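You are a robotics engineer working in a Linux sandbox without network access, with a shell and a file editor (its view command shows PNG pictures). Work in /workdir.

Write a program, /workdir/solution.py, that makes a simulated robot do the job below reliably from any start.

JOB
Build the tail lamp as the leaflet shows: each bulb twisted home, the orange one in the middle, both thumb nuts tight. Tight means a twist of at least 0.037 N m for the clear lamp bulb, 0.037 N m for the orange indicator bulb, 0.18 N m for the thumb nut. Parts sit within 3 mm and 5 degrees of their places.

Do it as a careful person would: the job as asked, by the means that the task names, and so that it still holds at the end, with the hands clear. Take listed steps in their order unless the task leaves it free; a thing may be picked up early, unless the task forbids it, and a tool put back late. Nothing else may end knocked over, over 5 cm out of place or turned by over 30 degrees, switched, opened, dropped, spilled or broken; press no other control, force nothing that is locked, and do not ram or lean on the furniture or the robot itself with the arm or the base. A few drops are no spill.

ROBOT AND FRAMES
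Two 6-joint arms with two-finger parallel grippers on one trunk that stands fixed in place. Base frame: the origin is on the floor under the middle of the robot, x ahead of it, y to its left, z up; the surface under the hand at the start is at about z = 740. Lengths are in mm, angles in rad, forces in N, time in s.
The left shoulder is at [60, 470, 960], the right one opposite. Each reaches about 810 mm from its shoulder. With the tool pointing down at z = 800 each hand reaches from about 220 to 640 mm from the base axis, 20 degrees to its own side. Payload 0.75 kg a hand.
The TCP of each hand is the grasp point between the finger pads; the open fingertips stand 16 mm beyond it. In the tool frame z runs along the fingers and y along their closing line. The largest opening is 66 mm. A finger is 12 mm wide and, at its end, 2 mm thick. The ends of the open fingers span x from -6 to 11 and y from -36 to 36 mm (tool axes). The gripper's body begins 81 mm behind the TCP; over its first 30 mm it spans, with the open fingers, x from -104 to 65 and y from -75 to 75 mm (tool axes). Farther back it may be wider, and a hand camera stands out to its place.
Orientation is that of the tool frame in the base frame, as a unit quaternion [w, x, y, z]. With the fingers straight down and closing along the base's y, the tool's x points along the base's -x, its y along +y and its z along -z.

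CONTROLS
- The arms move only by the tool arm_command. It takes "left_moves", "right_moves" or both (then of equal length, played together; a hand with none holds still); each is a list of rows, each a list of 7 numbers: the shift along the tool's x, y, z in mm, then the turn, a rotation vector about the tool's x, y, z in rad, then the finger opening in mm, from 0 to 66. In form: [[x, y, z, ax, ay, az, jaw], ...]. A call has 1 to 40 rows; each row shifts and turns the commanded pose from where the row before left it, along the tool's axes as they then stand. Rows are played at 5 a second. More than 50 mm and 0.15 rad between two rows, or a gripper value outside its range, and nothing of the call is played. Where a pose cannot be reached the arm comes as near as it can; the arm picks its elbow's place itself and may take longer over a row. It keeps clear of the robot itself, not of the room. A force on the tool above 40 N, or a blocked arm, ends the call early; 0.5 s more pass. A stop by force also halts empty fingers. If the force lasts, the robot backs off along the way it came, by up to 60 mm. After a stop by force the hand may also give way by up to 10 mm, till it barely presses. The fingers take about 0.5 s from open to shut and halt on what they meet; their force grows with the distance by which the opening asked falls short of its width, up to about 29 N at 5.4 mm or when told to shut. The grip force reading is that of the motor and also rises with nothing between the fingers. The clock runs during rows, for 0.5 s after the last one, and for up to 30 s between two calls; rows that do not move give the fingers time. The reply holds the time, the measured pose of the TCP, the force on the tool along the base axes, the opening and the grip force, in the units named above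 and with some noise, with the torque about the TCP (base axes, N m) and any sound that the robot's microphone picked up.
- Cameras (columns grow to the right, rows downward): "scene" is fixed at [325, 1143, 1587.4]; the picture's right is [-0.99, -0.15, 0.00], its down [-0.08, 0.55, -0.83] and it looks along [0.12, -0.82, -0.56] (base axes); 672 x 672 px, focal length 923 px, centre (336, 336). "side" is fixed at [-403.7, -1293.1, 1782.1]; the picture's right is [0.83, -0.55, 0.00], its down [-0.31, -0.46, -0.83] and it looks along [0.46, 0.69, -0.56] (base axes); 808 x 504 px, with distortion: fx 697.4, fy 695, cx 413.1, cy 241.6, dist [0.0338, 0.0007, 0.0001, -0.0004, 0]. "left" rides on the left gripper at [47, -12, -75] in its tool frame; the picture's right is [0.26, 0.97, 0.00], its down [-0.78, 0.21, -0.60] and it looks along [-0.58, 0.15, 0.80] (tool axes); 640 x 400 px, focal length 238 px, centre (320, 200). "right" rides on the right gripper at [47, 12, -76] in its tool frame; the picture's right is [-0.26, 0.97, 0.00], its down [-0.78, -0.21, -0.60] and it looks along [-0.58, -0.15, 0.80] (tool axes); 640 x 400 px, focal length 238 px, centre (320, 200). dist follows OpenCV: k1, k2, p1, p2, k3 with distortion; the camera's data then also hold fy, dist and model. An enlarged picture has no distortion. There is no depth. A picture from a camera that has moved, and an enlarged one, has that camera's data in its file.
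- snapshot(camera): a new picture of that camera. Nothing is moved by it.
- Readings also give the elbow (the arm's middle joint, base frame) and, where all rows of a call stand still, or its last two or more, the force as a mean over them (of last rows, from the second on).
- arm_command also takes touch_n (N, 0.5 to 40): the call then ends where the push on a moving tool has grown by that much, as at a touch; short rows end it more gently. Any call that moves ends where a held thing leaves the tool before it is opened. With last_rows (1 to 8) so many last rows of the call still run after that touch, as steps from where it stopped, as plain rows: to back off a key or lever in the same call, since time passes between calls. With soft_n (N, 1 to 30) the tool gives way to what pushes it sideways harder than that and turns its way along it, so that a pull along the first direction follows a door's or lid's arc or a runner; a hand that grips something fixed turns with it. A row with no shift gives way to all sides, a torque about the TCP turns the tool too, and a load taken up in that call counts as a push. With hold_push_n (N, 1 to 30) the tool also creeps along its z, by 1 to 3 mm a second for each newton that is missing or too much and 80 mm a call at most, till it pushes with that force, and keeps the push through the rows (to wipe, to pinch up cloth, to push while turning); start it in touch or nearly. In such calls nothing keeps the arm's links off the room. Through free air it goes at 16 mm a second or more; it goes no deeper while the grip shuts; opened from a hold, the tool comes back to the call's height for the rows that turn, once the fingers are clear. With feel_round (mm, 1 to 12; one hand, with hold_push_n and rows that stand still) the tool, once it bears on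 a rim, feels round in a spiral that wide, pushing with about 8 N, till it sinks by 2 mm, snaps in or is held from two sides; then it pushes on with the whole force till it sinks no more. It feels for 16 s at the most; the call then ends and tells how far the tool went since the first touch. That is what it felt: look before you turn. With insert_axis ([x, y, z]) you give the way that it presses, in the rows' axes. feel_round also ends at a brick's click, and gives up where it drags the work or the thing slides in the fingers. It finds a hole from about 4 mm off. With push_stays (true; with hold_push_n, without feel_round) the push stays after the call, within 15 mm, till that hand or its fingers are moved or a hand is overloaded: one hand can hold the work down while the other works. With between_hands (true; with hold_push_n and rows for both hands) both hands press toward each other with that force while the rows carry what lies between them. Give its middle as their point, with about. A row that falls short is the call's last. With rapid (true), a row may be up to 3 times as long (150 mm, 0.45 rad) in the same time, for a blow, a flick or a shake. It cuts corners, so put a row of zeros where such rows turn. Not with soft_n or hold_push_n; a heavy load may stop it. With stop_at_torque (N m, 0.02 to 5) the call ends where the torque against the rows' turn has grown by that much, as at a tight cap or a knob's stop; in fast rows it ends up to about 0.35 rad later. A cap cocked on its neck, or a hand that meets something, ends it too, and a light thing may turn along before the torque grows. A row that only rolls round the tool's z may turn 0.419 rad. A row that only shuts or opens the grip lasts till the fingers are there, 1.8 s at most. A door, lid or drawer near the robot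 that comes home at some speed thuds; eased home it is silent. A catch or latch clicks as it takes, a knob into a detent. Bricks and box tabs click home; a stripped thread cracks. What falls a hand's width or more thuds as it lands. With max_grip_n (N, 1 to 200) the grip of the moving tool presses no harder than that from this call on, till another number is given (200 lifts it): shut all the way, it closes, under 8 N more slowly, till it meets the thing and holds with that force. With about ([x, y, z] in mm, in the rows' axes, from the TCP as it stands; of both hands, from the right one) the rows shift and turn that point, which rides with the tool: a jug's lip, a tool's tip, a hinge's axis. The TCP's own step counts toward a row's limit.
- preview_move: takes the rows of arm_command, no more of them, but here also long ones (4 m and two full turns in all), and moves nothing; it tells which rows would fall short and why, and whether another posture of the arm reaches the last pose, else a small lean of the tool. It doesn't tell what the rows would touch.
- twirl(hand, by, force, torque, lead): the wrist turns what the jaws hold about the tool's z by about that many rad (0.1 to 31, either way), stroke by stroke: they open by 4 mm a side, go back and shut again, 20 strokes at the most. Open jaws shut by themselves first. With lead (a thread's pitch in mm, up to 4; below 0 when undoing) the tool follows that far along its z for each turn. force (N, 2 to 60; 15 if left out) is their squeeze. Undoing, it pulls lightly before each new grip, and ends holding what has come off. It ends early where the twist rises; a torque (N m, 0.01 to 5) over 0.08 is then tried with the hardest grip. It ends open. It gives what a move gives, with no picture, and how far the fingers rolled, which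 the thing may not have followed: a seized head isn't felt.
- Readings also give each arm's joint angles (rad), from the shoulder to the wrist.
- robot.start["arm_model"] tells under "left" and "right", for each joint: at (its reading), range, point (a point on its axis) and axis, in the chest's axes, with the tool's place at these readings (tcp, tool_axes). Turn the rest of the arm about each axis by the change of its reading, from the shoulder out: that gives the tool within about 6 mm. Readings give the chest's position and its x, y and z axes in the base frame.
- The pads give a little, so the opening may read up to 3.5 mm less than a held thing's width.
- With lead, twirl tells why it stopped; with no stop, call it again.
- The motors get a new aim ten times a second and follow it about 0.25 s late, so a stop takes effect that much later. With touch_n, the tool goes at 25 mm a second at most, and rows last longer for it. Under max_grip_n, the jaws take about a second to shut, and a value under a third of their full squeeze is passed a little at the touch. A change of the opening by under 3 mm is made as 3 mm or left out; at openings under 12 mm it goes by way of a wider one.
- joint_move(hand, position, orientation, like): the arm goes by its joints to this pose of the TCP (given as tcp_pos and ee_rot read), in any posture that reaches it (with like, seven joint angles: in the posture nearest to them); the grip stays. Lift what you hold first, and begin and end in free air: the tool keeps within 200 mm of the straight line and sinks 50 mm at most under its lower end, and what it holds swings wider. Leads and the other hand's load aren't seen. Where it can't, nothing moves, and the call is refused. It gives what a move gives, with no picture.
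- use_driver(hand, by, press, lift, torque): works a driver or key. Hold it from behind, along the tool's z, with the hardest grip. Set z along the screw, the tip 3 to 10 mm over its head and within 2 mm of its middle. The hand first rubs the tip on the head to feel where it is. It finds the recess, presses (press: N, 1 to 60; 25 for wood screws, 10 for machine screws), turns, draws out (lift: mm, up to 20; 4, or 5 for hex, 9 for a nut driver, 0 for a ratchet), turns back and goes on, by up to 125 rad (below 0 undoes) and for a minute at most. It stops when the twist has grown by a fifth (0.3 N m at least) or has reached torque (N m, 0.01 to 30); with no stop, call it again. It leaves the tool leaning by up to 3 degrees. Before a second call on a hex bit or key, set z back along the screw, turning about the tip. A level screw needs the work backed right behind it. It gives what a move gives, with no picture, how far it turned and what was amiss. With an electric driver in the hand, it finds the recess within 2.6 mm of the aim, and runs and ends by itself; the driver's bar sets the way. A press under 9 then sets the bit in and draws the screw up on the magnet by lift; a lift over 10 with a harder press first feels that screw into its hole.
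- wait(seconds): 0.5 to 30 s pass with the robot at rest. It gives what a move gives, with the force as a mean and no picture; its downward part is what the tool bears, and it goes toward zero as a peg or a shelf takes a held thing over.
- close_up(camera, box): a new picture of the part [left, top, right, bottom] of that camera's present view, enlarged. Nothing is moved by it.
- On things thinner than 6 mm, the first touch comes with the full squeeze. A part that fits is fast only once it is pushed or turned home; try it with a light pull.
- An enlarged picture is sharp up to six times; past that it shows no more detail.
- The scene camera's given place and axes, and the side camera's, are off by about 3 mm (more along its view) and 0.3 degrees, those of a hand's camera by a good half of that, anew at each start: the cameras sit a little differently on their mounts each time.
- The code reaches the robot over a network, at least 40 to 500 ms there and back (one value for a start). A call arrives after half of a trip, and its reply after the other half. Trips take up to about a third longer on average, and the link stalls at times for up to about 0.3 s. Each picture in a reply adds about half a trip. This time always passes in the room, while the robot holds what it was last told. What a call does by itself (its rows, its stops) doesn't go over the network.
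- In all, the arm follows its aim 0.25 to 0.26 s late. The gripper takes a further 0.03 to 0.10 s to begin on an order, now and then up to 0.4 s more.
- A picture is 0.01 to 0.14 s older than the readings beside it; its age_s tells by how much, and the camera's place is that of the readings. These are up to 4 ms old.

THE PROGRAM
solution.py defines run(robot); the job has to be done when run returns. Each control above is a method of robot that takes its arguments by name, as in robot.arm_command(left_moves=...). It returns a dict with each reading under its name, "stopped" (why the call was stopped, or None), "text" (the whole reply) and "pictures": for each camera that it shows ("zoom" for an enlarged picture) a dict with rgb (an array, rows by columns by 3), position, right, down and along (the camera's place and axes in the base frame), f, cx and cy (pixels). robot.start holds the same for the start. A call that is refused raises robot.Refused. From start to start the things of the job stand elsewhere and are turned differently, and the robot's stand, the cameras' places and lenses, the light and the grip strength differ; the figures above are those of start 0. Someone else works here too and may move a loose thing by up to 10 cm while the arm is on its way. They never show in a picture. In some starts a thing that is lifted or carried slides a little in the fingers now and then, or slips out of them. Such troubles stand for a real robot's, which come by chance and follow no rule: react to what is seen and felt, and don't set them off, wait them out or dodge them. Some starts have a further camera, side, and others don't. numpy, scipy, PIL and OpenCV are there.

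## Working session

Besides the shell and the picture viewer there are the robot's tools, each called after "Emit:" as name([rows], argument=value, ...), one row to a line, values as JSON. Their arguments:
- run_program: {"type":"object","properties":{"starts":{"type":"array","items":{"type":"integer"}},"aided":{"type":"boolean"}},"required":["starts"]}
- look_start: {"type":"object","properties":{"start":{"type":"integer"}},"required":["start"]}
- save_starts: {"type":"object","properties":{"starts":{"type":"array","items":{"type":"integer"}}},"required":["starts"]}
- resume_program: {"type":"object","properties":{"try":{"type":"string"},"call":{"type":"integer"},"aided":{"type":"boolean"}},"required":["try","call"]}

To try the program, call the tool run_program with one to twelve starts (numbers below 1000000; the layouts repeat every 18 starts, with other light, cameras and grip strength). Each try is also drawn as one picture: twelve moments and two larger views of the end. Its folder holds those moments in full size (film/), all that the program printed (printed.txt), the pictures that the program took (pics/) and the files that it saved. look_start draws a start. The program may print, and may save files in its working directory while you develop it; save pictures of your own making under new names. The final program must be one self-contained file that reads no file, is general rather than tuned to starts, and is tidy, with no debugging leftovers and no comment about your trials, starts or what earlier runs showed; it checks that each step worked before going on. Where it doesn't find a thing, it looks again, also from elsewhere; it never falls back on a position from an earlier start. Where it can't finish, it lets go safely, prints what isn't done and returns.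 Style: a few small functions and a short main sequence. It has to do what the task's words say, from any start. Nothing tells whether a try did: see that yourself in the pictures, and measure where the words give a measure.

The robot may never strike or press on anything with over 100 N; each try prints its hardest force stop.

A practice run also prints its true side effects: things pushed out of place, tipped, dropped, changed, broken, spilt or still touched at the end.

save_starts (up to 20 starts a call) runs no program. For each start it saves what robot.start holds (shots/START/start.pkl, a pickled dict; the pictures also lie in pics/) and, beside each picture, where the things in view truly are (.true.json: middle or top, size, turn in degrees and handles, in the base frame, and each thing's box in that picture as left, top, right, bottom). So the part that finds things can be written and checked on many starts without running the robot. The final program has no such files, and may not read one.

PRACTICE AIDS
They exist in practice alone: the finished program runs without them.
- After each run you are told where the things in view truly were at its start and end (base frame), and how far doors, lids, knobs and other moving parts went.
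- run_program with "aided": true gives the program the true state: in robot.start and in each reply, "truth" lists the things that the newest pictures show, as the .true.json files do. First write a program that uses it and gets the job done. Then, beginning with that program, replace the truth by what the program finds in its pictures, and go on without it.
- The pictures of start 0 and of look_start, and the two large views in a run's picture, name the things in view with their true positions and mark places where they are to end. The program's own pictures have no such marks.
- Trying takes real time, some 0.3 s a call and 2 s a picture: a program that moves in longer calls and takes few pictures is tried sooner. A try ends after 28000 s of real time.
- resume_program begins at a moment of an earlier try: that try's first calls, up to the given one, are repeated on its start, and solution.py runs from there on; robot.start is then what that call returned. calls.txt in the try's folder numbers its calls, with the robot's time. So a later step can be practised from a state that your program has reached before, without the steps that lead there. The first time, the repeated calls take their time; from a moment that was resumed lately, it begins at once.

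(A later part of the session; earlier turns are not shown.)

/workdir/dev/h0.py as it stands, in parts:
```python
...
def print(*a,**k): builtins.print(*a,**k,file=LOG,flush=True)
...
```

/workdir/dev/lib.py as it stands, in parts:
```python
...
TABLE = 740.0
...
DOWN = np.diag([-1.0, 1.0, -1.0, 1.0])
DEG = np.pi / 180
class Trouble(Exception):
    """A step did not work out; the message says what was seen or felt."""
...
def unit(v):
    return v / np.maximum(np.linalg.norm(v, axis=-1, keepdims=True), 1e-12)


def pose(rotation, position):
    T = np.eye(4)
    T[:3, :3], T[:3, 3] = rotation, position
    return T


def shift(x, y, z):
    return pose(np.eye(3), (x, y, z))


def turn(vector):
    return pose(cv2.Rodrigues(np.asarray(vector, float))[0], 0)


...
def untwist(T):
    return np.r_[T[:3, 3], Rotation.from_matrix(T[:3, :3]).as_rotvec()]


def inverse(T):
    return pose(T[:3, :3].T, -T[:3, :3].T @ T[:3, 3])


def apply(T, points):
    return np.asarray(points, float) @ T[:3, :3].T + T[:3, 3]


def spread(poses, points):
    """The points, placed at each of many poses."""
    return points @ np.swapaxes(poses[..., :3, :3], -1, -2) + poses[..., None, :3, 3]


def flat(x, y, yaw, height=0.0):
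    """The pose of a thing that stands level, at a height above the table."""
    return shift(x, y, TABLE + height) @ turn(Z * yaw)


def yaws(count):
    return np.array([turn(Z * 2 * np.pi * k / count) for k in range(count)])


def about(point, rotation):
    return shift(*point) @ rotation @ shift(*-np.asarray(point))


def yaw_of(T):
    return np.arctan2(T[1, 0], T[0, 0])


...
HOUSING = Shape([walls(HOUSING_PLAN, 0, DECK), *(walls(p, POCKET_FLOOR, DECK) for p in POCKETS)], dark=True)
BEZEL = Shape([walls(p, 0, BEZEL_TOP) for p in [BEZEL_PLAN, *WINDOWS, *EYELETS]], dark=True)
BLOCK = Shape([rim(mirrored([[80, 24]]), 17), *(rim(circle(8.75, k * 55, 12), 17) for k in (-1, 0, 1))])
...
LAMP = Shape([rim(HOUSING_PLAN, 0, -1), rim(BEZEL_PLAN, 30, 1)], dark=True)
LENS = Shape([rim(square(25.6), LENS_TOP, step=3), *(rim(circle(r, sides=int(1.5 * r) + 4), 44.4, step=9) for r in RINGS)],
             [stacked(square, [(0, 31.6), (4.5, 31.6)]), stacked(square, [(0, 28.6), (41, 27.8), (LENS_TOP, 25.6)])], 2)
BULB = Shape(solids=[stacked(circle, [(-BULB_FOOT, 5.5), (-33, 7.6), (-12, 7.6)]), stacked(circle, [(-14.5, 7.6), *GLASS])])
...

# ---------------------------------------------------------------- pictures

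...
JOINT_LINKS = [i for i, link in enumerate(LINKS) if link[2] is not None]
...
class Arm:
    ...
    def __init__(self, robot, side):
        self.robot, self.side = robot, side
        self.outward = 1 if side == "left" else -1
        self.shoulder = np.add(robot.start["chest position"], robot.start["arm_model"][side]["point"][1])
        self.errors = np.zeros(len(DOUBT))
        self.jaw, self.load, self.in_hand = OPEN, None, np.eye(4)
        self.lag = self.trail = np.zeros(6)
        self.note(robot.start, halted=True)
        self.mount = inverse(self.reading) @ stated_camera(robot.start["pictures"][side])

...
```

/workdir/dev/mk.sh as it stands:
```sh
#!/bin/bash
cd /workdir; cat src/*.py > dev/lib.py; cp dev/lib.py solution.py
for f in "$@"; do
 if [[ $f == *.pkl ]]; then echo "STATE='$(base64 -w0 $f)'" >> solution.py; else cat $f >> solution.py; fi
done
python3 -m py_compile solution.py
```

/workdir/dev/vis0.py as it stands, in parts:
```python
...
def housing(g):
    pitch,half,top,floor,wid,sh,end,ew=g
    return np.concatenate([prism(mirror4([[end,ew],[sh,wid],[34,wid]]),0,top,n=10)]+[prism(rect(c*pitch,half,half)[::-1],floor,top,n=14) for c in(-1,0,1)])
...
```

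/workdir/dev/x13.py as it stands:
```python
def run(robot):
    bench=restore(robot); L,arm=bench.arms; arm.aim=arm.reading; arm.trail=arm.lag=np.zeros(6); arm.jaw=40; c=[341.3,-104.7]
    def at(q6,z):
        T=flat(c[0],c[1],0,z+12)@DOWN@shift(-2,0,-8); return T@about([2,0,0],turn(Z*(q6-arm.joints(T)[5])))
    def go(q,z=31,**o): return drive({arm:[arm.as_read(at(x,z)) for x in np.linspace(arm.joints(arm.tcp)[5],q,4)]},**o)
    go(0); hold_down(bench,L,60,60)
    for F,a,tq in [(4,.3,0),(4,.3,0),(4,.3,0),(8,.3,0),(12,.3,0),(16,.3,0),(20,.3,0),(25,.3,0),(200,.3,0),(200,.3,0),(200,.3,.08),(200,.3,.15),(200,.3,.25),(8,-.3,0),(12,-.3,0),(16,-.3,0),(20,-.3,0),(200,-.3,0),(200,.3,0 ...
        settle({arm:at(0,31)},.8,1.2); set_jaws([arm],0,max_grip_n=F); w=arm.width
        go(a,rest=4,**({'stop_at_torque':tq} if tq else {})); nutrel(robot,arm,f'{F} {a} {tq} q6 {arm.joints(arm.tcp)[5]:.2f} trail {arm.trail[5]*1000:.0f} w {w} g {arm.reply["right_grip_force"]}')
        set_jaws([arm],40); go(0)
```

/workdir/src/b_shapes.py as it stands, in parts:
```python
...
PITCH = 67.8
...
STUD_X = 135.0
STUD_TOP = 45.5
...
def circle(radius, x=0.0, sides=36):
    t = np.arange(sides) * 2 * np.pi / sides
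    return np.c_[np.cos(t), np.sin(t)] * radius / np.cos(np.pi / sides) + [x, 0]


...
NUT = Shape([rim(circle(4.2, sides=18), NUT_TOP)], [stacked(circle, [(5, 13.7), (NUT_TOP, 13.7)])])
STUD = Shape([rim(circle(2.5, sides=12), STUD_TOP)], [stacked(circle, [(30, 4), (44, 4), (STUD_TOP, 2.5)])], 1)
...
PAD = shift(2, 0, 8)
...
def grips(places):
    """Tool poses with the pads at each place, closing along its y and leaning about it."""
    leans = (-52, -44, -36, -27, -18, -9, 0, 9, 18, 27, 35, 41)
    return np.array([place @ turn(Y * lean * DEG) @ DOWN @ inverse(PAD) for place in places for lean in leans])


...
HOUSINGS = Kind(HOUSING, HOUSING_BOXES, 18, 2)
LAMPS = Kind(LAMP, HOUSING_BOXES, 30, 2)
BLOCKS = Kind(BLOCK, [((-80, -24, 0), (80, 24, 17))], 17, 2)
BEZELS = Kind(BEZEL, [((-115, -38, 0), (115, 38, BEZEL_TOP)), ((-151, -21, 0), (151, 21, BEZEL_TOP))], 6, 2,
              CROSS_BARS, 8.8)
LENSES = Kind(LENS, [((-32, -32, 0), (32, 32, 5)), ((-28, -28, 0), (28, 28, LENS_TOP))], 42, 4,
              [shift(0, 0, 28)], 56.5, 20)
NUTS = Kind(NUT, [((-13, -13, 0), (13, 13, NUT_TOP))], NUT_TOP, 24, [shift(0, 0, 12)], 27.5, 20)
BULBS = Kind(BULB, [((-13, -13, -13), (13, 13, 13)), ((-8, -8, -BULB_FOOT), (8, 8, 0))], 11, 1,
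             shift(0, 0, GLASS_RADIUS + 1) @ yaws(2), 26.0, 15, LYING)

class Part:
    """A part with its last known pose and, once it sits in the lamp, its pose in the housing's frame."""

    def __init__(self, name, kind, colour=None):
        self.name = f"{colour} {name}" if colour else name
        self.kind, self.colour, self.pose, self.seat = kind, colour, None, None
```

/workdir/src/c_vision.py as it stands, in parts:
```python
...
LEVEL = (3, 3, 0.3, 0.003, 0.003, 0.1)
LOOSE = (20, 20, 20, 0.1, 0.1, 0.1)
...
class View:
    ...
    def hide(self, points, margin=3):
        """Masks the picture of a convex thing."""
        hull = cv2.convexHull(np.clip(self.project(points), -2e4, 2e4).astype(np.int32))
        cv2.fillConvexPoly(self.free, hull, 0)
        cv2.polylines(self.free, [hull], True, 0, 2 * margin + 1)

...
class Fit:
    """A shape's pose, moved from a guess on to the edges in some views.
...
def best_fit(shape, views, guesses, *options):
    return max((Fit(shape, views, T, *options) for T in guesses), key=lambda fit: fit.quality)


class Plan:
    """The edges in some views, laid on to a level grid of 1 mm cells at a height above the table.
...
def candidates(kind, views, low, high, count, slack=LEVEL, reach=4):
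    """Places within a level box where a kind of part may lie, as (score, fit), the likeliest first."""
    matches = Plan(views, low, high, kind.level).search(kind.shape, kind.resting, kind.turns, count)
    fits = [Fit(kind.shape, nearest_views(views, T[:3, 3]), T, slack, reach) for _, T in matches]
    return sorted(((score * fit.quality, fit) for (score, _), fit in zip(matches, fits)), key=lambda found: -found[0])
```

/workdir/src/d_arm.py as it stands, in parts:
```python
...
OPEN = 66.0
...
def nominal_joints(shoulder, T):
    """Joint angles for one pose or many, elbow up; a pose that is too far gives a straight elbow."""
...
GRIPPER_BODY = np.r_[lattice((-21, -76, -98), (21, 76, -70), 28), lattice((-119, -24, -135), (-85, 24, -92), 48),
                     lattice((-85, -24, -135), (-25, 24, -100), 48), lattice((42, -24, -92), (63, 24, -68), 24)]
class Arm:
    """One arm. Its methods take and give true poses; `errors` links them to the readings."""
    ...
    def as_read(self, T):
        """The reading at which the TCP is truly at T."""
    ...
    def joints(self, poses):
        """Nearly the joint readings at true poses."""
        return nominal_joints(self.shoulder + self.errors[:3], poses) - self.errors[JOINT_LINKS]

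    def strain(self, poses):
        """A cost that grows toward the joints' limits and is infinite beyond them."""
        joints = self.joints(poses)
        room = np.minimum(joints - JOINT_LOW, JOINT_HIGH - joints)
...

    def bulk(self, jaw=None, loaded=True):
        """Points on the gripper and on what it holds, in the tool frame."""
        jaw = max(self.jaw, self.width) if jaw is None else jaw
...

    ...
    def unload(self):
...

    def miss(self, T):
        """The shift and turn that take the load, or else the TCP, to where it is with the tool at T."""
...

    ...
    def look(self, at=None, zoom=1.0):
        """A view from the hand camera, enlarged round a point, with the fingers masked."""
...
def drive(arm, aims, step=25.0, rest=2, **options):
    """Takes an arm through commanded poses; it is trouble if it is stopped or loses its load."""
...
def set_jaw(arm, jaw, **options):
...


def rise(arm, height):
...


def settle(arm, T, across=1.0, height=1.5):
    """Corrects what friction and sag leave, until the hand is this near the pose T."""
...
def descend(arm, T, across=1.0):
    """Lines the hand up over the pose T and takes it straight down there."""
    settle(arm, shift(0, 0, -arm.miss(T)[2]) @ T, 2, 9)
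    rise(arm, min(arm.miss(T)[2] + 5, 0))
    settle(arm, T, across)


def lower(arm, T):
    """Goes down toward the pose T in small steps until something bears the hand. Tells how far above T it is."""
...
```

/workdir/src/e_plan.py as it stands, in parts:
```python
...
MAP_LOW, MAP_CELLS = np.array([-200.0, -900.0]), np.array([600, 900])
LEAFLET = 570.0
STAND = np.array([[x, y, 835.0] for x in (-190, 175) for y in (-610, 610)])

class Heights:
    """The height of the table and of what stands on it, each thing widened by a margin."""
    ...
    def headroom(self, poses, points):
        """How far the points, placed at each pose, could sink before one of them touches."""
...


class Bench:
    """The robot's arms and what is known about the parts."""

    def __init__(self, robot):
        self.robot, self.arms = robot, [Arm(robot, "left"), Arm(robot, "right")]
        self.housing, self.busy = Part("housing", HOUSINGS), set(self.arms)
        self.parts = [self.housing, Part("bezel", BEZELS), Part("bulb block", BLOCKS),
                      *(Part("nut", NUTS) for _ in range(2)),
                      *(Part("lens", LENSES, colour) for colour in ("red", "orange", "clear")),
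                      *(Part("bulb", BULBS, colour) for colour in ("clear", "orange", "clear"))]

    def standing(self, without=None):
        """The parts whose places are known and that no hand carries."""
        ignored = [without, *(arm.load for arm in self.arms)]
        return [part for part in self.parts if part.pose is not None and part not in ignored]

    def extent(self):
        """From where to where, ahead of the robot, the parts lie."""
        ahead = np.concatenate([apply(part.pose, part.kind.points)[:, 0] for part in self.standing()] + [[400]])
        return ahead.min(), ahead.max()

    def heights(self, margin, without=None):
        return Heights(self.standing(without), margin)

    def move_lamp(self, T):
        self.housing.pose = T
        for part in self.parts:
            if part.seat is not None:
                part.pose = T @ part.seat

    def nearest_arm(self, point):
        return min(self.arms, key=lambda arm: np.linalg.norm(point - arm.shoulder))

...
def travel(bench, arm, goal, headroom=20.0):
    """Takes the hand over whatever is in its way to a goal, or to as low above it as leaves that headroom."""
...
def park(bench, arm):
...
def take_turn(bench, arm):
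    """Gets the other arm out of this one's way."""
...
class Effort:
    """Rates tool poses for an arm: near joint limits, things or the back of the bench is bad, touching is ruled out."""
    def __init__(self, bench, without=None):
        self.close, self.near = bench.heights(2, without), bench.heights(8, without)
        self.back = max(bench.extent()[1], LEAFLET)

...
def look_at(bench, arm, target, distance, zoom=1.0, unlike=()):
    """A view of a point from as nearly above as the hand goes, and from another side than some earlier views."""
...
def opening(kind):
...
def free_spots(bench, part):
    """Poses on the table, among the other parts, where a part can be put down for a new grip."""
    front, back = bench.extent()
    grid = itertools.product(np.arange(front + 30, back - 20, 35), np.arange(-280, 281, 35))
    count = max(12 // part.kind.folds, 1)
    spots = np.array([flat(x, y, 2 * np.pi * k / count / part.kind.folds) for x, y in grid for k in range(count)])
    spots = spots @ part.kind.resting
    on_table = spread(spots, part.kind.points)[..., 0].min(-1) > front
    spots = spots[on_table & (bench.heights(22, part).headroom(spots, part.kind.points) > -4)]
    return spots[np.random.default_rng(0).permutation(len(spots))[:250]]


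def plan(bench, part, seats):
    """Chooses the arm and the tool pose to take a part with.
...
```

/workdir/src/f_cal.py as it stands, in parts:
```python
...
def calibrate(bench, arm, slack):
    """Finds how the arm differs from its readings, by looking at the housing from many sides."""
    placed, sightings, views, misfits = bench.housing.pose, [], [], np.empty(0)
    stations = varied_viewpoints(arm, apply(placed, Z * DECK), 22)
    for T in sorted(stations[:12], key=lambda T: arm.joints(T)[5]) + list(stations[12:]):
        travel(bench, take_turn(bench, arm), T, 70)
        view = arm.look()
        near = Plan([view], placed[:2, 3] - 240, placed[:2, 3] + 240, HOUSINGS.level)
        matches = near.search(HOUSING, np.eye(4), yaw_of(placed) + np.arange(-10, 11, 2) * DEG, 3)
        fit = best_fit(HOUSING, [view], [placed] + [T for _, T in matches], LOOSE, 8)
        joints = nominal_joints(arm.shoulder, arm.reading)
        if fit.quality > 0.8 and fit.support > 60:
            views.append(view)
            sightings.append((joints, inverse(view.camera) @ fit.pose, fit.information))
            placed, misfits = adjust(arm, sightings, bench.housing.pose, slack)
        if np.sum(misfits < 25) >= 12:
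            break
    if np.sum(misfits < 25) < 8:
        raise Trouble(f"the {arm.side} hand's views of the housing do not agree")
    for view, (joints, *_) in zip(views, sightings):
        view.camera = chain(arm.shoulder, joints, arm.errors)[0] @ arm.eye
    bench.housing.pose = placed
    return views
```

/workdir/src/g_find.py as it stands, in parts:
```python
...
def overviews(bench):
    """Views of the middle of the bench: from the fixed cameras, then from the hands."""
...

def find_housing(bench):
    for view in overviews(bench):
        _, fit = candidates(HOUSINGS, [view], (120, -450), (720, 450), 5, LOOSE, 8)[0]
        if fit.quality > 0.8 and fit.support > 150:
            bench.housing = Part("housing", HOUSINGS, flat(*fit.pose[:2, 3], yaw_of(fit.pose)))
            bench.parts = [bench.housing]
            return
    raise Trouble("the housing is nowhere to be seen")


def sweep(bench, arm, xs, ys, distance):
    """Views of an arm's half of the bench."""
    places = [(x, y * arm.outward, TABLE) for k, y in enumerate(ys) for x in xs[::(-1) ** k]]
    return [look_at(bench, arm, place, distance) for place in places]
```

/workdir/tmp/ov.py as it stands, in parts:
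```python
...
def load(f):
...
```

```bash
cd /workdir && python3 - <<'E'
s=open('src/b_shapes.py').read()
s=s[:s.index('class Part:')]+'''class Part:
    """A part, where it was last seen, and its home in the housing's frame, whose x points away from the plug."""

    def __init__(self, name, kind, colour=None, home=None):
        self.name = f"{colour} {name}" if colour else name
        self.kind, self.colour, self.home = kind, colour, home
        self.pose, self.seated = None, False


def kit():
    """The parts, those that are easiest to tell from the others first."""
    places = (-PITCH, 0, PITCH)
    return [Part("housing", HOUSINGS), Part("bezel", BEZELS, home=shift(0, 0, 21.7)), Part("bulb block", BLOCKS),
            *(Part("nut", NUTS, home=shift(x, 0, 30.5)) for x in (-STUD_X, STUD_X)),
            *(Part("lens", LENSES, colour, shift(x, 0, 16)) for x, colour in zip(places, ("red", "orange", "clear"))),
            *(Part("bulb", BULBS, colour, shift(x, 0, 42)) for x, colour in zip(places, ("clear", "orange", "clear")))]


'''
open('src/b_shapes.py','w').write(s)

s=open('src/c_vision.py').read()
s=s.replace('''    return max((Fit(shape, views, T, *options) for T in guesses), key=lambda fit: fit.quality)
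''','''    """The fit from the first guess, unless that from another is clearly better."""
    fits = [Fit(shape, views, T, *options) for T in guesses]
    return max(fits, key=lambda fit: fit.quality + 0.05 * (fit is fits[0]))
''')
s+='''def track(kind, views, T, slack=LEVEL):
    """A fit of a long part that lies about as it did at T."""
    near = Plan(views, T[:2, 3] - 240, T[:2, 3] + 240, kind.level)
    matches = near.search(kind.shape, kind.resting, yaw_of(T) + np.arange(-10, 11, 2) * DEG, 3)
    return best_fit(kind.shape, views, [T] + [match for _, match in matches], slack, 8)


def colour_of(view, point):
    colours = view.colours(point + np.c_[circle(8, sides=12), np.zeros(12)])
    red, green, blue = np.median(colours, 0) if len(colours) else (0, 0, 0)
    if red - blue < 0.3 * red:
        return "clear"
    return "red" if green - blue < 0.25 * (red - blue) else "orange" if red else "unseen"


'''
open('src/c_vision.py','w').write(s)

s=open('src/e_plan.py').read()
a=s.index('class Bench'); b=s.index('    def nearest_arm')
s=s[:a]+'''class Bench:
    """The robot's arms, the parts, and from where to where ahead of the robot the bench is known to be free."""

    def __init__(self, robot):
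        self.robot, self.arms, self.parts = robot, [Arm(robot, "left"), Arm(robot, "right")], kit()
        self.housing, self.heading, self.busy = self.parts[0], Y, set(self.arms)
        self.front, self.back = 400.0, 570.0

    def all(self, kind):
        return [part for part in self.parts if part.kind is kind]

    def heights(self, margin, without=None):
        ignored = [without, *(arm.load for arm in self.arms)]
        return Heights([part for part in self.parts if part.pose is not None and part not in ignored], margin)

    def move_lamp(self, T):
        """Notes the housing's pose, whichever end of it T has first, and with it those of the parts in it."""
        self.housing.pose = T if T[:3, 0] @ self.heading > 0 else T @ turn(Z * np.pi)
        for part in self.parts:
            if part.seated:
                part.pose = self.housing.pose @ part.home

'''+s[b:]
s=s.replace("LEAFLET = 570.0\n","").replace("self.back = max(bench.extent()[1], LEAFLET)","self.back = bench.back")
s=s.replace("    front, back = bench.extent()\n","").replace("np.arange(front + 30, back - 20, 35)","np.arange(bench.front + 30, bench.back - 20, 35)").replace("> front","> bench.front")
open('src/e_plan.py','w').write(s)

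s=open('src/f_cal.py').read()
a=s.index('        near = Plan('); b=s.index('        joints = nominal_joints(arm.shoulder, arm.reading)')
s=s[:a]+'        fit = track(HOUSINGS, [view], placed, LOOSE)\n'+s[b:]
open('src/f_cal.py','w').write(s)

s=open('src/g_find.py').read()
s=s[:s.index('def find_housing')]+'''def find_housing(bench):
    for view in overviews(bench):
        _, fit = candidates(HOUSINGS, [view], (120, -450), (720, 450), 5, LOOSE, 8)[0]
        if fit.quality > 0.8 and fit.support > 150:
            return flat(*fit.pose[:2, 3], yaw_of(fit.pose))
    raise Trouble("the housing is nowhere to be seen")


def heading_of(housing, views):
    """The direction from the housing's white plug to its other end."""
    def whiteness(end):
        spots = apply(housing, [[160 * end, y, 16] for y in (-6, 0, 6)])
        return np.median(np.concatenate([view.colours(spots) for view in views]).min(1))
    return housing[:3, 0] * min((-1, 1), key=whiteness)


def sweep(bench, rows):
    """Views of the whole bench, from the nearer the more rows of them there are."""
    xs, ys = np.linspace(250, 640, rows), np.linspace(100, 480, rows - 1)
    return [look_at(bench, arm, (x, y * arm.outward, TABLE), 1040 / rows)
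            for arm in bench.arms[::-1] for k, y in enumerate(ys) for x in xs[::(-1) ** k]]


def vacant(bench, T):
    return bench.heights(4).headroom(flat(*T[:2, 3], 0), np.zeros((1, 3))) > -1


def identify(bench, kind, T):
    """Takes a close look at a place, and notes the pose of any missing part of that kind that lies there."""
    middle, span = np.r_[T[:2, 3], TABLE + kind.level], kind.radius + 45
    view = look_at(bench, bench.nearest_arm(middle), middle, 145 + kind.radius / 2, min(90 / kind.radius, 1.6))
    for score, fit in candidates(kind, [view], middle[:2] - span, middle[:2] + span, 3):
        colour = colour_of(view, np.r_[fit.pose[:2, 3], middle[2]])
        wanted = [part for part in bench.all(kind) if part.pose is None and part.colour in (None, colour)]
        if wanted and score > 0.3 and vacant(bench, fit.pose):
            wanted[0].pose = fit.pose


def search(bench, views):
    """Looks closely wherever the views seem to show a missing part."""
    for kind in dict.fromkeys(part.kind for part in bench.parts if part.pose is None):
        for _, fit in candidates(kind, views, (140, -680), (780, 680), 16):
            if any(part.pose is None for part in bench.all(kind)) and vacant(bench, fit.pose):
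                identify(bench, kind, fit.pose)


def locate(bench, part):
    """Looks for a part where it was last seen, then round that place, then all over the bench."""
    last, part.pose = part.pose, None
    if last is not None:
        identify(bench, part.kind, last)
    if last is not None and part.pose is None:
        places = np.clip(last[:2, 3] + circle(70, sides=6), (200, -600), (680, 600))
        search(bench, [look_at(bench, bench.nearest_arm(last[:3, 3]), (x, y, TABLE), 240) for x, y in places])
    if part.pose is None:
        search(bench, sweep(bench, 5))
    if part.pose is None:
        raise Trouble(f"the {part.name} is nowhere to be seen")


def survey(bench, housing):
    """Calibrates the arms and finds every part."""
    for part in bench.parts:
        part.pose = None
    for arm in bench.arms:
        park(bench, arm)
    housing.pose = find_housing(bench)
    views = calibrate(bench, bench.arms[0], 10) + calibrate(bench, bench.arms[1], 0.01)
    bench.heading = heading_of(housing.pose, views)
    bench.move_lamp(housing.pose)
    search(bench, views + sweep(bench, 4))
    for part in bench.parts:
        if part.pose is None and part.home is not None:
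            locate(bench, part)
    ahead = np.concatenate([apply(part.pose, part.kind.points)[:, 0] for part in bench.parts if part.pose is not None])
    bench.front, bench.back = ahead.min(), max(ahead.max(), bench.back)
    for a, b in itertools.combinations(bench.parts, 2):
        if a.name == b.name and (a.pose - b.pose)[:3, 3] @ bench.heading > 0:
            a.pose, b.pose = b.pose, a.pose


'''
s=s.replace("min(90 / kind.radius, 1.6)","np.clip(80 / kind.radius, 1, 1.6)")
open('src/g_find.py','w').write(s)
E
cat > src/h_steps.py <<'E'
# ---------------------------------------------------------------- taking and putting

IN_HAND = (2, 0.3, 2, 0.05, 0.15, 0.03)


def seen(part, fit, least=0.5):
    if fit.quality < least:
        raise Trouble(f"the {part.name} is not seen where it should be")
    return fit.pose


def refit_load(arm):
    """Sees how the part now sits in the fingers."""
    part = arm.load
    view = arm.look(part.pose[:3, 3], part.kind.zoom)
    guesses = [shift(0, 0, -slid) @ arm.tcp @ about(PAD[:3, 3], turn(Y * swung)) @ arm.in_hand
               for slid in (0, 5) for swung in (0, -0.2, 0.2)]
    part.pose = seen(part, best_fit(part.kind.shape, [view], guesses, IN_HAND, 4, arm.tcp))
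    arm.in_hand = inverse(arm.tcp) @ part.pose


def refit_lamp(bench, views, newest):
    """Sees where the housing now lies, behind the parts in it and the newest one."""
    for view, part in itertools.product(views, bench.parts):
        if (part.seated or part is newest) and part.kind is not BEZELS:
            for box in part.kind.boxes:
                view.hide(apply(part.pose, box), 1)
    bench.move_lamp(seen(bench.housing, track(bench.housing.kind, views, bench.housing.pose), 0.4))


def locate_lamp(bench):
    for part in bench.parts:
        if part.seated:
            part.pose = None
    locate(bench, bench.housing)
    bench.move_lamp(bench.housing.pose)


def grip(arm, part, squeeze):
    set_jaw(arm, 0, max_grip_n=squeeze)
    if abs(arm.width - part.kind.width) > 4:
        raise Trouble(f"the fingers closed to {arm.width} mm on what should be the {part.name}")


def release(arm, play=12):
    arm.unload()
    set_jaw(arm, min(arm.width + play, OPEN))
    rise(arm, 40)


def pick(bench, arm, part, hold):
    kind = part.kind
    take_turn(bench, arm).jaw = opening(kind)
    travel(bench, arm, part.pose @ hold, 12)
    part.pose = seen(part, Fit(kind.shape, [arm.look(part.pose[:3, 3], kind.zoom)], part.pose))
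    descend(arm, part.pose @ hold, 1.2)
    in_hand = inverse(arm.tcp) @ part.pose
    in_hand[1, 3] = inverse(hold)[1, 3]
    grip(arm, part, kind.squeeze)
    arm.load, arm.in_hand = part, in_hand
    rise(arm, 30)
    refit_load(arm)


def easiest(bench, arm, poses):
    """Tells at which of some poses the hand can best put its load."""
    cost = Effort(bench)(arm, poses @ inverse(arm.in_hand), arm.width + 5)
    if not np.isfinite(cost).any():
        raise Trouble(f"the {arm.load.name} cannot be put in place as it is held")
    return np.argmin(cost + np.linalg.norm(poses[:, :2, 3] - arm.load.pose[:2, 3], axis=1) / 50)


def put_down(bench, arm, spots):
    spots = np.concatenate(spots[:, None] @ arm.load.kind.sides)
    T = spots[easiest(bench, arm, spots)] @ inverse(arm.in_hand)
    travel(bench, arm, T)
    lower(arm, T)
    release(arm)


def fetch(bench, part, seats):
    """Gets a part into a hand that can take it to one of its seats, changing the grip on the way if need be."""
    for _ in range(5):
        locate(bench, part)
        arm, side, hold, spot = plan(bench, part, bench.housing.pose @ seats)
        part.pose = part.pose @ side
        pick(bench, arm, part, hold)
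        if spot is None:
            return arm
        put_down(bench, arm, spot[None])
    raise Trouble(f"no grip gets the {part.name} to its place")


def bring(bench, part, seats):
    """Carries a part to just over one of its seats. Gives the arm and the pose of that seat."""
    arm = fetch(bench, part, seats)
    seat = seats[easiest(bench, arm, bench.housing.pose @ seats)]
    travel(bench, arm, bench.housing.pose @ seat @ inverse(arm.in_hand), 16)
    refit_load(arm)
    refit_lamp(bench, [arm.look()], part)
    return arm, bench.housing.pose @ seat


def confirm(bench, arm, part, proud=0.0):
    """Looks from two sides whether the part sits at its home, or stands proud of it by so much."""
    part.pose, wide, close = bench.housing.pose @ shift(0, 0, proud) @ part.home, [], []
    for _ in range(2):
        wide.append(look_at(bench, arm, part.pose[:3, 3], 190, unlike=wide))
        close.append(arm.look(part.pose[:3, 3], part.kind.zoom ** 1.5))
    refit_lamp(bench, wide, part)
    home = bench.housing.pose @ shift(0, 0, proud) @ part.home
    part.pose = seen(part, Fit(part.kind.shape, close, home, (4, 4, 4, 0.1, 0.1, 0.05)), 0.4)
    off = np.linalg.norm(apply(part.pose, part.kind.boxes[0]) - apply(home, part.kind.boxes[0]), axis=1).max()
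    if off > 3.5:
        raise Trouble(f"the {part.name} sits {off:.0f} mm off its place")
    part.seated = True


# ---------------------------------------------------------------- the steps of the job

def insert_bulb(bench, bulb):
    arm, seat = bring(bench, bulb, bulb.home @ yaws(24))
    descend(arm, shift(0, 0, 15) @ seat @ inverse(arm.in_hand), 0.6)
    if lower(arm, seat @ inverse(arm.in_hand)) > 6:
        raise Trouble(f"the {bulb.name} does not go into its socket")
    release(arm, 14)
    confirm(bench, arm, bulb)


def seat_lens(bench, lens):
    """Dips one corner of the lens into its pocket, slides it into the pocket's corner and lets the rest sink."""
    arm, seat = bring(bench, lens, lens.home @ yaws(2))
    corner = np.array([31.6, 31.6, 0])
    tipped = about(corner, turn(unit(np.cross(Z, corner)) * 8 * DEG)) @ inverse(arm.in_hand)
    descend(arm, seat @ shift(-2.5, -2.5, 8) @ tipped)
    settle(arm, seat @ shift(-2.5, -2.5, 0.3) @ tipped, 1, 1)
    settle(arm, seat @ shift(1.8, 1.8, 0.3) @ tipped, 0.8, 1)
    release(arm)
    confirm(bench, arm, lens)


def lay_bezel(bench, bezel):
    """Sets the bezel over the tops of the lenses, down which it slides."""
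    arm, seat = bring(bench, bezel, shift(0, 0, 55.5) @ yaws(2))
    descend(arm, shift(0, 0, 7) @ seat @ inverse(arm.in_hand), 0.6)
    lower(arm, seat @ inverse(arm.in_hand))
    release(arm, 5.5)
    bench.housing.kind = LAMPS
    confirm(bench, arm, bezel)


def start_nut(bench, nut):
    arm, seat = bring(bench, nut, shift(0, 0, 7.5) @ nut.home @ yaws(24))
    travel(bench, arm, shift(0, 0, 40) @ seat @ inverse(arm.in_hand))
    stud = flat(*seat[:2, 3], 0)
    view = arm.look(apply(stud, Z * STUD_TOP), 2.5)
    view.hide(apply(nut.pose, NUT.solids[0]))
    seat[:2, 3] = seen(bench.housing, Fit(STUD, [view], stud, reach=3))[:2, 3]
    descend(arm, shift(0, 0, 11) @ seat @ inverse(arm.in_hand), 0.6)
    if lower(arm, seat @ inverse(arm.in_hand)) > 3.5:
        raise Trouble("the nut does not go on to its stud")
    release(arm, 10)
    confirm(bench, arm, nut, 7.5)


def steady(bench, arm):
    """Holds the housing by the stud, or the nut on it, at the arm's own end, leaning out of the other hand's way."""
    nut = max(bench.all(NUTS), key=lambda nut: (bench.housing.pose @ nut.home)[1, 3] * arm.outward)
    poses = bench.housing.pose @ shift(nut.home[0, 3], 0, KNOB_LEVEL) @ grips(yaws(12))
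    outward = -poses[:, :3, 2] @ bench.housing.pose[:3, 0] * np.sign(nut.home[0, 3])
    take_turn(bench, arm).jaw = opening(NUTS)
    cost = Effort(bench, nut if nut.seated else None)(arm, poses, arm.jaw) - 8 * np.minimum(outward, 0.55)
    travel(bench, arm, poses[cost.argmin()], 12)
    descend(arm, poses[cost.argmin()])
    set_jaw(arm, 0, max_grip_n=15)
    if arm.width < 4:
        raise Trouble("the fingers missed the stud")


def stroke_range(bench, arm, part):
    """Where the hand begins a stroke round a part, and how far it can roll from there.

    A hand that has to lean to reach the part rolls only while it closes nearly along its lean.
    """
    other, effort, rolls = bench.other(arm), Effort(bench, part), np.arange(-2.7, 2.71, 0.1)
    knob, obstacle = flat(*part.pose[:2, 3], 0, KNOB_LEVEL), apply(other.tcp, other.bulk())
    for lean in np.arange(0, 25, 1.5) * DEG:
        T = knob @ turn(unit(np.cross(Z, arm.shoulder - knob[:3, 3])) * lean) @ DOWN @ shift(0, 0, -PAD[2, 3])
        poses = np.array([T @ turn(Z * roll) for roll in rolls - arm.joints(T)[5]])
        clearance = np.linalg.norm(spread(poses, GRIPPER_BODY)[:, :, None] - obstacle, axis=-1).min((1, 2))
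        usable = (np.isfinite(effort(arm, poses, KNOB_JAW)) & (arm.strain(poses) < 4.5) & (clearance > 40)
                  & (lean * (1 - np.abs(np.sin(rolls))) < 1.6 * DEG))
        runs = np.flatnonzero(np.diff(np.r_[0, usable, 0])).reshape(-1, 2)
        first, end = max(runs, key=np.ptp, default=(0, 0))
        if end - first > 6:
            return poses[first], rolls[end - 1] - rolls[first]
    raise Trouble(f"no hand can twist the {part.name}")


def roll(arm, angle):
    """Turns the hand about its own axis, and tells the torque that holds it back."""
    drive(arm, [arm.aim @ turn(Z * angle * share) for share in (0.5, 1)], rest=3)
    return arm.torque


def stroke(arm, part, start, length):
    """Turns a part with one grip and rolls back open. Tells after how many steps it stuck, if it did."""
    settle(arm, start, 0.8)
    roll(arm, -0.12)
    idle, turned, stuck = roll(arm, 0.12), 0, None
    grip(arm, part, 200 if part.kind is NUTS else 20)
    for count, step in enumerate([0.12] + [0.25] * int((length - 0.1) / 0.25), 1):
        turned += step
        if roll(arm, step) - idle > 0.24:
            stuck = count
            break
    set_jaw(arm, KNOB_JAW)
    roll(arm, -turned)
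    return stuck


def tighten(bench, part):
    """Twists a bulb or a nut until it sticks, and sticks again at once under a new grip."""
    arm = bench.nearest_arm(apply(bench.housing.pose, 20 * part.home[0, 3] * X))
    steady(bench, bench.other(arm))
    arm.jaw = KNOB_JAW
    travel(bench, arm, stroke_range(bench, arm, part)[0], 12)
    guesses = [shift(0, 0, proud) @ bench.housing.pose @ part.home for proud in (0, 4, 8)]
    part.pose = seen(part, best_fit(part.kind.shape, [arm.look(part.pose[:3, 3], 2)], guesses, (3, 3, 2, .003, .003, .1)), 0.4)
    start, length = stroke_range(bench, arm, part)
    travel(bench, arm, start, 12)
    descend(arm, start)
    stuck = None
    for _ in range(int((50 if part.kind is NUTS else 4) / length) + 4):
        before, stuck = stuck, stroke(arm, part, start, length)
        if before and stuck == 1:
            break
    else:
        raise Trouble(f"the {part.name} turns without getting tight")
    rise(arm, 40)
    release(bench.other(arm))
    confirm(bench, arm, part)


E
cat > src/i_main.py <<'E'
# ---------------------------------------------------------------- the job

def let_go(bench):
    """Frees both hands; what they carry is put down on the bench."""
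    for arm in bench.arms:
        if arm.load:
            put_down(bench, arm, free_spots(bench, arm.load))
        elif arm.jaw == 0:
            release(arm)


def attempt(bench, step, part):
    """Does a step; after trouble it frees the hands, finds the lamp anew and tries again."""
    for again in range(6):
        try:
            let_go(bench)
            if again and step is not survey:
                locate_lamp(bench)
            step(bench, part)
            return True
        except (Trouble, bench.robot.Refused) as trouble:
            print(f"{step.__name__}, {part.name}: {trouble}")
    return False


def leaflet(bench):
    return [(survey, bench.housing),
            *((step, bulb) for bulb in bench.all(BULBS) for step in (insert_bulb, tighten)),
            *((seat_lens, lens) for lens in bench.all(LENSES)),
            (lay_bezel, *bench.all(BEZELS)),
            *((step, nut) for nut in bench.all(NUTS) for step in (start_nut, tighten))]


def run(robot):
    bench = Bench(robot)
    steps = leaflet(bench)
    while steps and attempt(bench, *steps[0]):
        steps.pop(0)
    for step, part in steps:
        print(f"Not done: {step.__name__}, {part.name}")
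    let_go(bench)
    for arm in bench.arms:
        park(bench, arm)
E
python3 - <<'E'
s=open('/workdir/src/h_steps.py').read()
s=s.replace("def steady(","KNOB_LEVEL, KNOB_JAW = 44.0, 38.0\n\n\ndef steady(")
open('/workdir/src/h_steps.py','w').write(s)
s=open('/workdir/src/d_arm.py').read()
s=s.replace('''    settle(arm, shift(0, 0, -arm.miss(T)[2]) @ T, 2, 9)
''','''    over = shift(0, 0, max(-arm.miss(T)[2], 0)) @ T
    drive(arm, [arm.as_read(over) @ inverse(arm.reading) @ arm.aim])
    settle(arm, over, 2, 9)
''')
open('/workdir/src/d_arm.py','w').write(s)
E
python3 - <<'E'
import pickle,glob
H,V,tr=pickle.load(open('/workdir/runs/038_start36/survey.pkl','rb')); print(tr[0],tr[3])
E
```

```text
{'name': 'lamp housing', 'centre': [505.0, 3.0, 763.0], 'size': [319.0, 76.0, 46.0], 'yaw': -87.0, 'tilt': 0, 'foot_top_z': [740.0, 786.0]} {'name': 'clear lens', 'centre': [382.0, 74.0, 762.0], 'size': [63.0, 63.0, 45.0], 'yaw': 47.0, 'tilt': 0, 'foot_top_z': [740.0, 785.0]}
```

```bash
cd /workdir && python3 - <<'E'
s=open('src/h_steps.py').read()
a=s.index('def stroke(arm')
s=s[:a]+'''def stroke(arm, part, start, length):
    """Turns a part with one grip and rolls back open. Tells how far it went and whether it stuck."""
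    settle(arm, start, 0.8)
    idle, turned, stuck = roll(arm, NUDGE), 0, False
    grip(arm, part, 200 if part.kind is NUTS else 20)
    while not stuck and turned < length - 2 * NUDGE:
        step = 2 * NUDGE if turned else NUDGE
        turned, stuck = turned + step, roll(arm, step) - idle > 0.24
    set_jaw(arm, KNOB_JAW)
    roll(arm, -turned - NUDGE)
    return turned, stuck


def screw(arm, part, start, length):
    """Turns a part until it sticks, and sticks again at once under a new grip."""
    left, was_stuck = 50 if part.kind is NUTS else 3.5, False
    while left > 0:
        turned, stuck = stroke(arm, part, start, length)
        if was_stuck and stuck and turned == NUDGE:
            return
        left, was_stuck = left - turned, stuck
    raise Trouble(f"the {part.name} turns without getting tight")


def tighten(bench, part):
    """One hand twists a bulb or a nut home while the other steadies the housing."""
    arm = bench.nearest_arm(apply(bench.housing.pose, 20 * part.home[0, 3] * X))
    steady(bench, bench.other(arm))
    start, length = stroke_range(bench, arm, part)
    arm.jaw = KNOB_JAW
    travel(bench, arm, start @ turn(Z * length / 2), 12)
    guesses = [shift(0, 0, proud) @ bench.housing.pose @ part.home for proud in (0, 4, 8)]
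    fit = best_fit(part.kind.shape, [arm.look(part.pose[:3, 3], 2)], guesses, (3, 3, 2, 0.003, 0.003, 0.1))
    start[:2, 3] += (seen(part, fit, 0.4) - part.pose)[:2, 3]
    descend(arm, start)
    screw(arm, part, start, length)
    rise(arm, 40)
    release(bench.other(arm))
    confirm(bench, arm, part)


'''
s=s.replace("KNOB_LEVEL, KNOB_JAW = 44.0, 38.0","KNOB_LEVEL, KNOB_JAW, NUDGE = 44.0, 38.0, 0.125")
open('src/h_steps.py','w').write(s)
E
cat > dev/h1.py <<'E'

# ---- dev tracing
import pickle, time, builtins, sys, base64, traceback
LOG=open('log.txt','a'); G=globals(); B=[None]; NOW=[0]; TRUTH={}
def log(*a): builtins.print(f'{NOW[0]:6.0f}',*a,file=LOG,flush=True)
def print(*a): log('!!',*a); builtins.print(f'{NOW[0]:.0f}',*a)
np.set_printoptions(precision=1,suppress=True,linewidth=200)
def dv(A,B): return untwist(inverse(A)@B)*[1,1,1,57.3,57.3,57.3]
def wrap(owner,name):
    def deco(f):
        old=G[name] if owner is None else getattr(owner,name)
        def new(*a,**k): return f(old,*a,**k)
        new.__name__=name
        G.__setitem__(name,new) if owner is None else setattr(owner,name,new)
    return deco
@wrap(View,'__init__')
def _(old,self,picture,camera): old(self,picture,camera); self.raw={k:picture[k] for k in('rgb','f','cx','cy')}
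@wrap(Fit,'__init__')
def _(old,self,shape,views,guess,*a,**k): old(self,shape,views,guess,*a,**k); self.shape,self.views,self.guess,self.opts=shape,views,guess,(a,k)
NP=[0]; SH=dict(HOUSING=HOUSING,BEZEL=BEZEL,BLOCK=BLOCK,NUT=NUT,STUD=STUD,LAMP=LAMP,LENS=LENS,BULB=BULB)
def keep(tag,fit):
    NP[0]+=1; sh=[k for k,v in G.items() if v is fit.shape][0]
    pickle.dump(dict(shape=sh,pose=fit.pose,guess=fit.guess,opts=fit.opts,q=fit.quality,truth=TRUTH.get('t'),views=[({**v.raw,'rgb':cv2.imencode('.png',v.raw['rgb'])[1]},v.camera,np.packbits(v.free>0)) for v in fit.views]),open(f'f{NP[0]:03d}_{tag}_{sh}.pk','wb'))
    return f'#{NP[0]}'
def near(name,T):
    ts=[t for t in TRUTH.get('t') or [] if t['name'].split()[-1]==name.split()[-1]]
    t=min(ts,key=lambda t:np.linalg.norm(t['centre']-T[:3,3]),default=None)
    return '' if t is None else f"true {np.array(t['centre'])} y{t['yaw']:.0f} t{t['tilt']}"
class Spy:
    def __init__(s,r): s.r,s.start,s.Refused,s.n=r,r.start,r.Refused,0
    def __getattr__(s,name):
        def call(**k):
            r=getattr(s.r,name)(**k); s.n+=1; NOW[0]=r.get('time_s',NOW[0])
            if r.get('truth') and r.get('pictures'): TRUTH['t']=r['truth']
            x=' '.join(l for l in r['text'].split('\n') if any(w in l.lower() for w in('sound','heard','thud','crack','click')))
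            if x or r.get('stopped'): log('  ~~',r.get('stopped'),x[:200])
            return r
        return call
@wrap(None,'seen')
def _(old,part,fit,*a):
    who=sys._getframe(2).f_code.co_name
    log(f'  {who} {part.name} q{fit.quality:.2f} n{fit.support:.0f} at',fit.pose[:3,3],'d',dv(fit.guess if part.pose is None or fit.shape is STUD else part.pose,fit.pose),near(part.name,fit.pose),keep(who,fit)); return old(part,fit,*a)
@wrap(None,'candidates')
def _(old,kind,views,*a,**k):
    r=old(kind,views,*a,**k)
    if len(views)==1: log('  cand',[n for n,v in G.items() if v is kind][0],r[0][1].pose[:2,3],' '.join(f'{s:.2f}/{f.quality:.2f}' for s,f in r[:3]),keep('cand',r[0][1]))
    return r
@wrap(None,'plan')
def _(old,bench,part,seats):
    r=arm,side,hold,spot=old(bench,part,seats); log('  plan',arm.side,'q',arm.joints(part.pose@side@hold),'lean',np.degrees(np.arccos(-(part.pose@hold)[2,2]-1e-9)).round(),None if spot is None else spot[:2,3]); return r
@wrap(None,'settle')
def _(old,arm,T,*a):
    n=arm.robot.n
    try: return old(arm,T,*a)
    finally:
        if a[:2]!=(2,9) and arm.robot.n>n or arm.robot.n>n+6: log(f'    settle {arm.side} {arm.robot.n-n}x',arm.miss(T)*[1,1,1,57,57,57],'Fz',arm.push)
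@wrap(None,'lower')
def _(old,arm,T): r=old(arm,T); log('  lower',arm.miss(T)*[1,1,1,57,57,57],'Fz',arm.push,'q',arm.joints(T)); return r
@wrap(None,'set_jaw')
def _(old,arm,jaw,**k):
    old(arm,jaw,**k)
    if jaw==0 and not ROLL: log('  grip',arm.side,arm.width,arm.reply[arm.side+'_grip_force'])
ROLL=[]
@wrap(None,'roll')
def _(old,arm,a): r=old(arm,a); ROLL.append(f'{r*100:.0f}/{arm.trail[5]*1000:.0f}'+(f'(w{arm.width} g{arm.reply[arm.side+"_grip_force"]})' if len(ROLL)==1 else '')); return r
@wrap(None,'stroke')
def _(old,arm,part,start,*a):
    try: return old(arm,part,start,*a)
    finally: log('   stroke',' '.join(ROLL),arm.miss(start)[:3]); ROLL.clear()
@wrap(None,'stroke_range')
def _(old,bench,arm,part): r=old(bench,arm,part); log('  range',arm.side,arm.joints(r[0]),round(r[1],1),'lean',np.degrees(np.arccos(-r[0][2,2]-1e-9)).round()); return r
@wrap(None,'calibrate')
def _(old,bench,arm,s): r=old(bench,arm,s); log('  cal',arm.side,len(r),arm.errors[JOINT_LINKS]/DEG); return r
def dump(bench,k):
    d=dict(k=k,arms=[{n:v for n,v in a.__dict__.items() if n not in('robot','reply','load')} for a in bench.arms],parts=[(p.pose,p.seated) for p in bench.parts],b={n:getattr(bench,n) for n in('front','back','heading')},lamp=bench.housing.kind is LAMPS,pics={k:{**p,'rgb':p['rgb'].shape} for k,p in bench.robot.start['pictures'].items()},model=bench.robot.start['arm_model'])
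    bench.robot.wait(seconds=.5); pickle.dump(d,open(f'step{k}.pkl','wb'))
@wrap(Bench,'__init__')
def _(old,bench,robot):
    robot=Spy(robot); B[0]=bench
    if 'STATE' not in G: return old(bench,robot)
    d=pickle.loads(base64.b64decode(STATE)); robot.start['arm_model']=d['model']; robot.start['pictures']={k:{**p,'rgb':np.zeros(p['rgb'],np.uint8)} for k,p in d['pics'].items()}
    old(bench,robot); bench.__dict__.update(d['b']); G['FIRST']=d['k']
    for a,x in zip(bench.arms,d['arms']): a.__dict__.update(x)
    for p,x in zip(bench.parts,d['parts']): p.pose,p.seated=x
    if d['lamp']: bench.housing.kind=LAMPS
@wrap(None,'attempt')
def _(old,bench,step,part):
    k=leaflet(bench).index((step,part))
    if k<G.get('FIRST',0) or k>G.get('LAST',99): return True
    if k: dump(bench,k)
    log(f'== {k} {step.__name__} {part.name} (call {bench.robot.n})')
    try: return old(bench,step,part)
    except Exception: log(traceback.format_exc()); raise
E
dev/mk.sh dev/h1.py && python3 -m pyflakes dev/lib.py 2>/dev/null
```

```text
(no output)
```

Emit:
run_program(starts=[13,4], aided=true)

```text
start 13: the program ran to its end; ended at 2103 s after 1073 calls; force stops 0; side effects: none; picture: runs/039_start13/film.png
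truly, at the start (base frame, mm): lamp housing middle [365.0, 19.0, 763.0], turned 80.0 degrees; red lens middle [236.0, 176.0, 762.0], turned 76.0 degrees; orange lens middle [326.0, 375.0, 762.0], turned -172.0 degrees; clear lens middle [356.0, 253.0, 762.0], turned -4.0 degrees; lamp bezel middle [490.0, -13.0, 744.0], turned -89.0 degrees; clear lamp bulb middle [252.0, -68.0, 751.0], turned 131.0 degrees; orange indicator bulb middle [223.0, -365.0, 751.0], turned -130.0 degrees; clear lamp bulb middle [432.0, -346.0, 751.0], turned -86.0 degrees; thumb nut middle [413.0, -256.0, 748.0], turned 156.0 degrees; thumb nut middle [381.0, -186.0, 748.0], turned 6.0 degrees; bulb block middle [350.0, -340.0, 748.0], turned -90.0 degrees; leaflet middle [724.0, 47.0, 873.0], turned -81.0 degrees
truly, at the end (base frame, mm): lamp housing middle [365.0, 24.0, 763.0], turned 72.0 degrees; red lens middle [347.0, -33.0, 778.0], turned 162.0 degrees; orange lens middle [367.0, 32.0, 778.0], turned -108.0 degrees; clear lens middle [388.0, 97.0, 778.0], turned 72.0 degrees; lamp bezel middle [506.0, -69.0, 744.0], turned -90.0 degrees; clear lamp bulb middle [388.0, 97.0, 770.0], turned 122.0 degrees; orange indicator bulb middle [367.0, 32.0, 770.0], turned 52.0 degrees; clear lamp bulb middle [347.0, -33.0, 770.0], turned -179.0 degrees; thumb nut middle [413.0, -256.0, 748.0], turned 156.0 degrees; thumb nut middle [381.0, -186.0, 748.0], turned 6.0 degrees; bulb block middle [350.0, -340.0, 748.0], turned -90.0 degrees
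381 insert_bulb, clear bulb: the clear bulb is not seen where it should be
414 insert_bulb, clear bulb: the clear bulb is not seen where it should be
653 insert_bulb, orange bulb: the orange bulb does not go into its socket
879 tighten, orange bulb: the orange bulb sits 4 mm off its place
1004 tighten, orange bulb: the orange bulb sits 4 mm off its place
1104 tighten, orange bulb: the orange bulb sits 4 mm off its place
1586 lay_bezel, bezel: the bezel is not seen where it should be
1653 lay_bezel, bezel: the bezel is not seen where it should be
1761 lay_bezel, bezel: the bezel is not seen where it should be
1865 lay_bezel, bezel: the bezel is not seen where it should be
1968 lay_bezel, bezel: the bezel is not seen where it should be
2067 lay_bezel, bezel: the bezel is not seen where it should be
2067 Not done: lay_bezel, bezel
2067 Not done: start_nut, nut
2067 Not done: tighten, nut
2067 Not done: start_nut, nut
2067 Not done: tighten, nut

start 4: the program ran to its end; ended at 2218 s after 1066 calls; force stops 0; side effects: none; picture: runs/039_start4/film.png
truly, at the start (base frame, mm): lamp housing middle [418.0, 12.0, 763.0], turned 93.0 degrees; red lens middle [355.0, 321.0, 762.0], turned -31.0 degrees; orange lens middle [288.0, 198.0, 762.0], turned -22.0 degrees; clear lens middle [552.0, 239.0, 762.0], turned -155.0 degrees; lamp bezel middle [537.0, 16.0, 744.0], turned -86.0 degrees; clear lamp bulb middle [559.0, -226.0, 751.0], turned -50.0 degrees; orange indicator bulb middle [294.0, -217.0, 751.0], turned 92.0 degrees; clear lamp bulb middle [543.0, -299.0, 751.0], turned -108.0 degrees; thumb nut middle [300.0, -420.0, 748.0], turned 44.0 degrees; thumb nut middle [274.0, -81.0, 748.0], turned -150.0 degrees; bulb block middle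 [400.0, -290.0, 748.0], turned -90.0 degrees
truly, at the end (base frame, mm): lamp housing middle [427.0, 13.0, 763.0], turned 90.0 degrees; red lens middle [426.0, -46.0, 778.0], turned 89.0 degrees; orange lens middle [427.0, 22.0, 778.0], turned 90.0 degrees; clear lens middle [426.0, 89.0, 781.0], turned -180.0 degrees; lamp bezel middle [537.0, 16.0, 744.0], turned -86.0 degrees; clear lamp bulb middle [427.0, 89.0, 770.0], turned 131.0 degrees; clear lamp bulb middle [426.0, -47.0, 770.0], turned 102.0 degrees; thumb nut middle [300.0, -420.0, 748.0], turned 44.0 degrees; thumb nut middle [274.0, -81.0, 748.0], turned -150.0 degrees; bulb block middle [400.0, -290.0, 748.0], turned -90.0 degrees
771 tighten, orange bulb: stopped in row 3 (left hand): the held thing left the tool; the commanded pose is now the measured one
1320 seat_lens, clear lens: the clear lens sits 5 mm off its place
1516 seat_lens, clear lens: no hand camera can be taken near [769.   6. 782.]
1690 seat_lens, clear lens: no hand camera can be taken near [768.   6. 782.]
1862 seat_lens, clear lens: no hand camera can be taken near [769.   6. 782.]
2034 seat_lens, clear lens: no hand camera can be taken near [769.   6. 782.]
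2206 seat_lens, clear lens: no hand camera can be taken near [769.   6. 782.]
2206 Not done: seat_lens, clear lens
2206 Not done: lay_bezel, bezel
2206 Not done: start_nut, nut
2206 Not done: tighten, nut
2206 Not done: start_nut, nut
2206 Not done: tighten, nut
```

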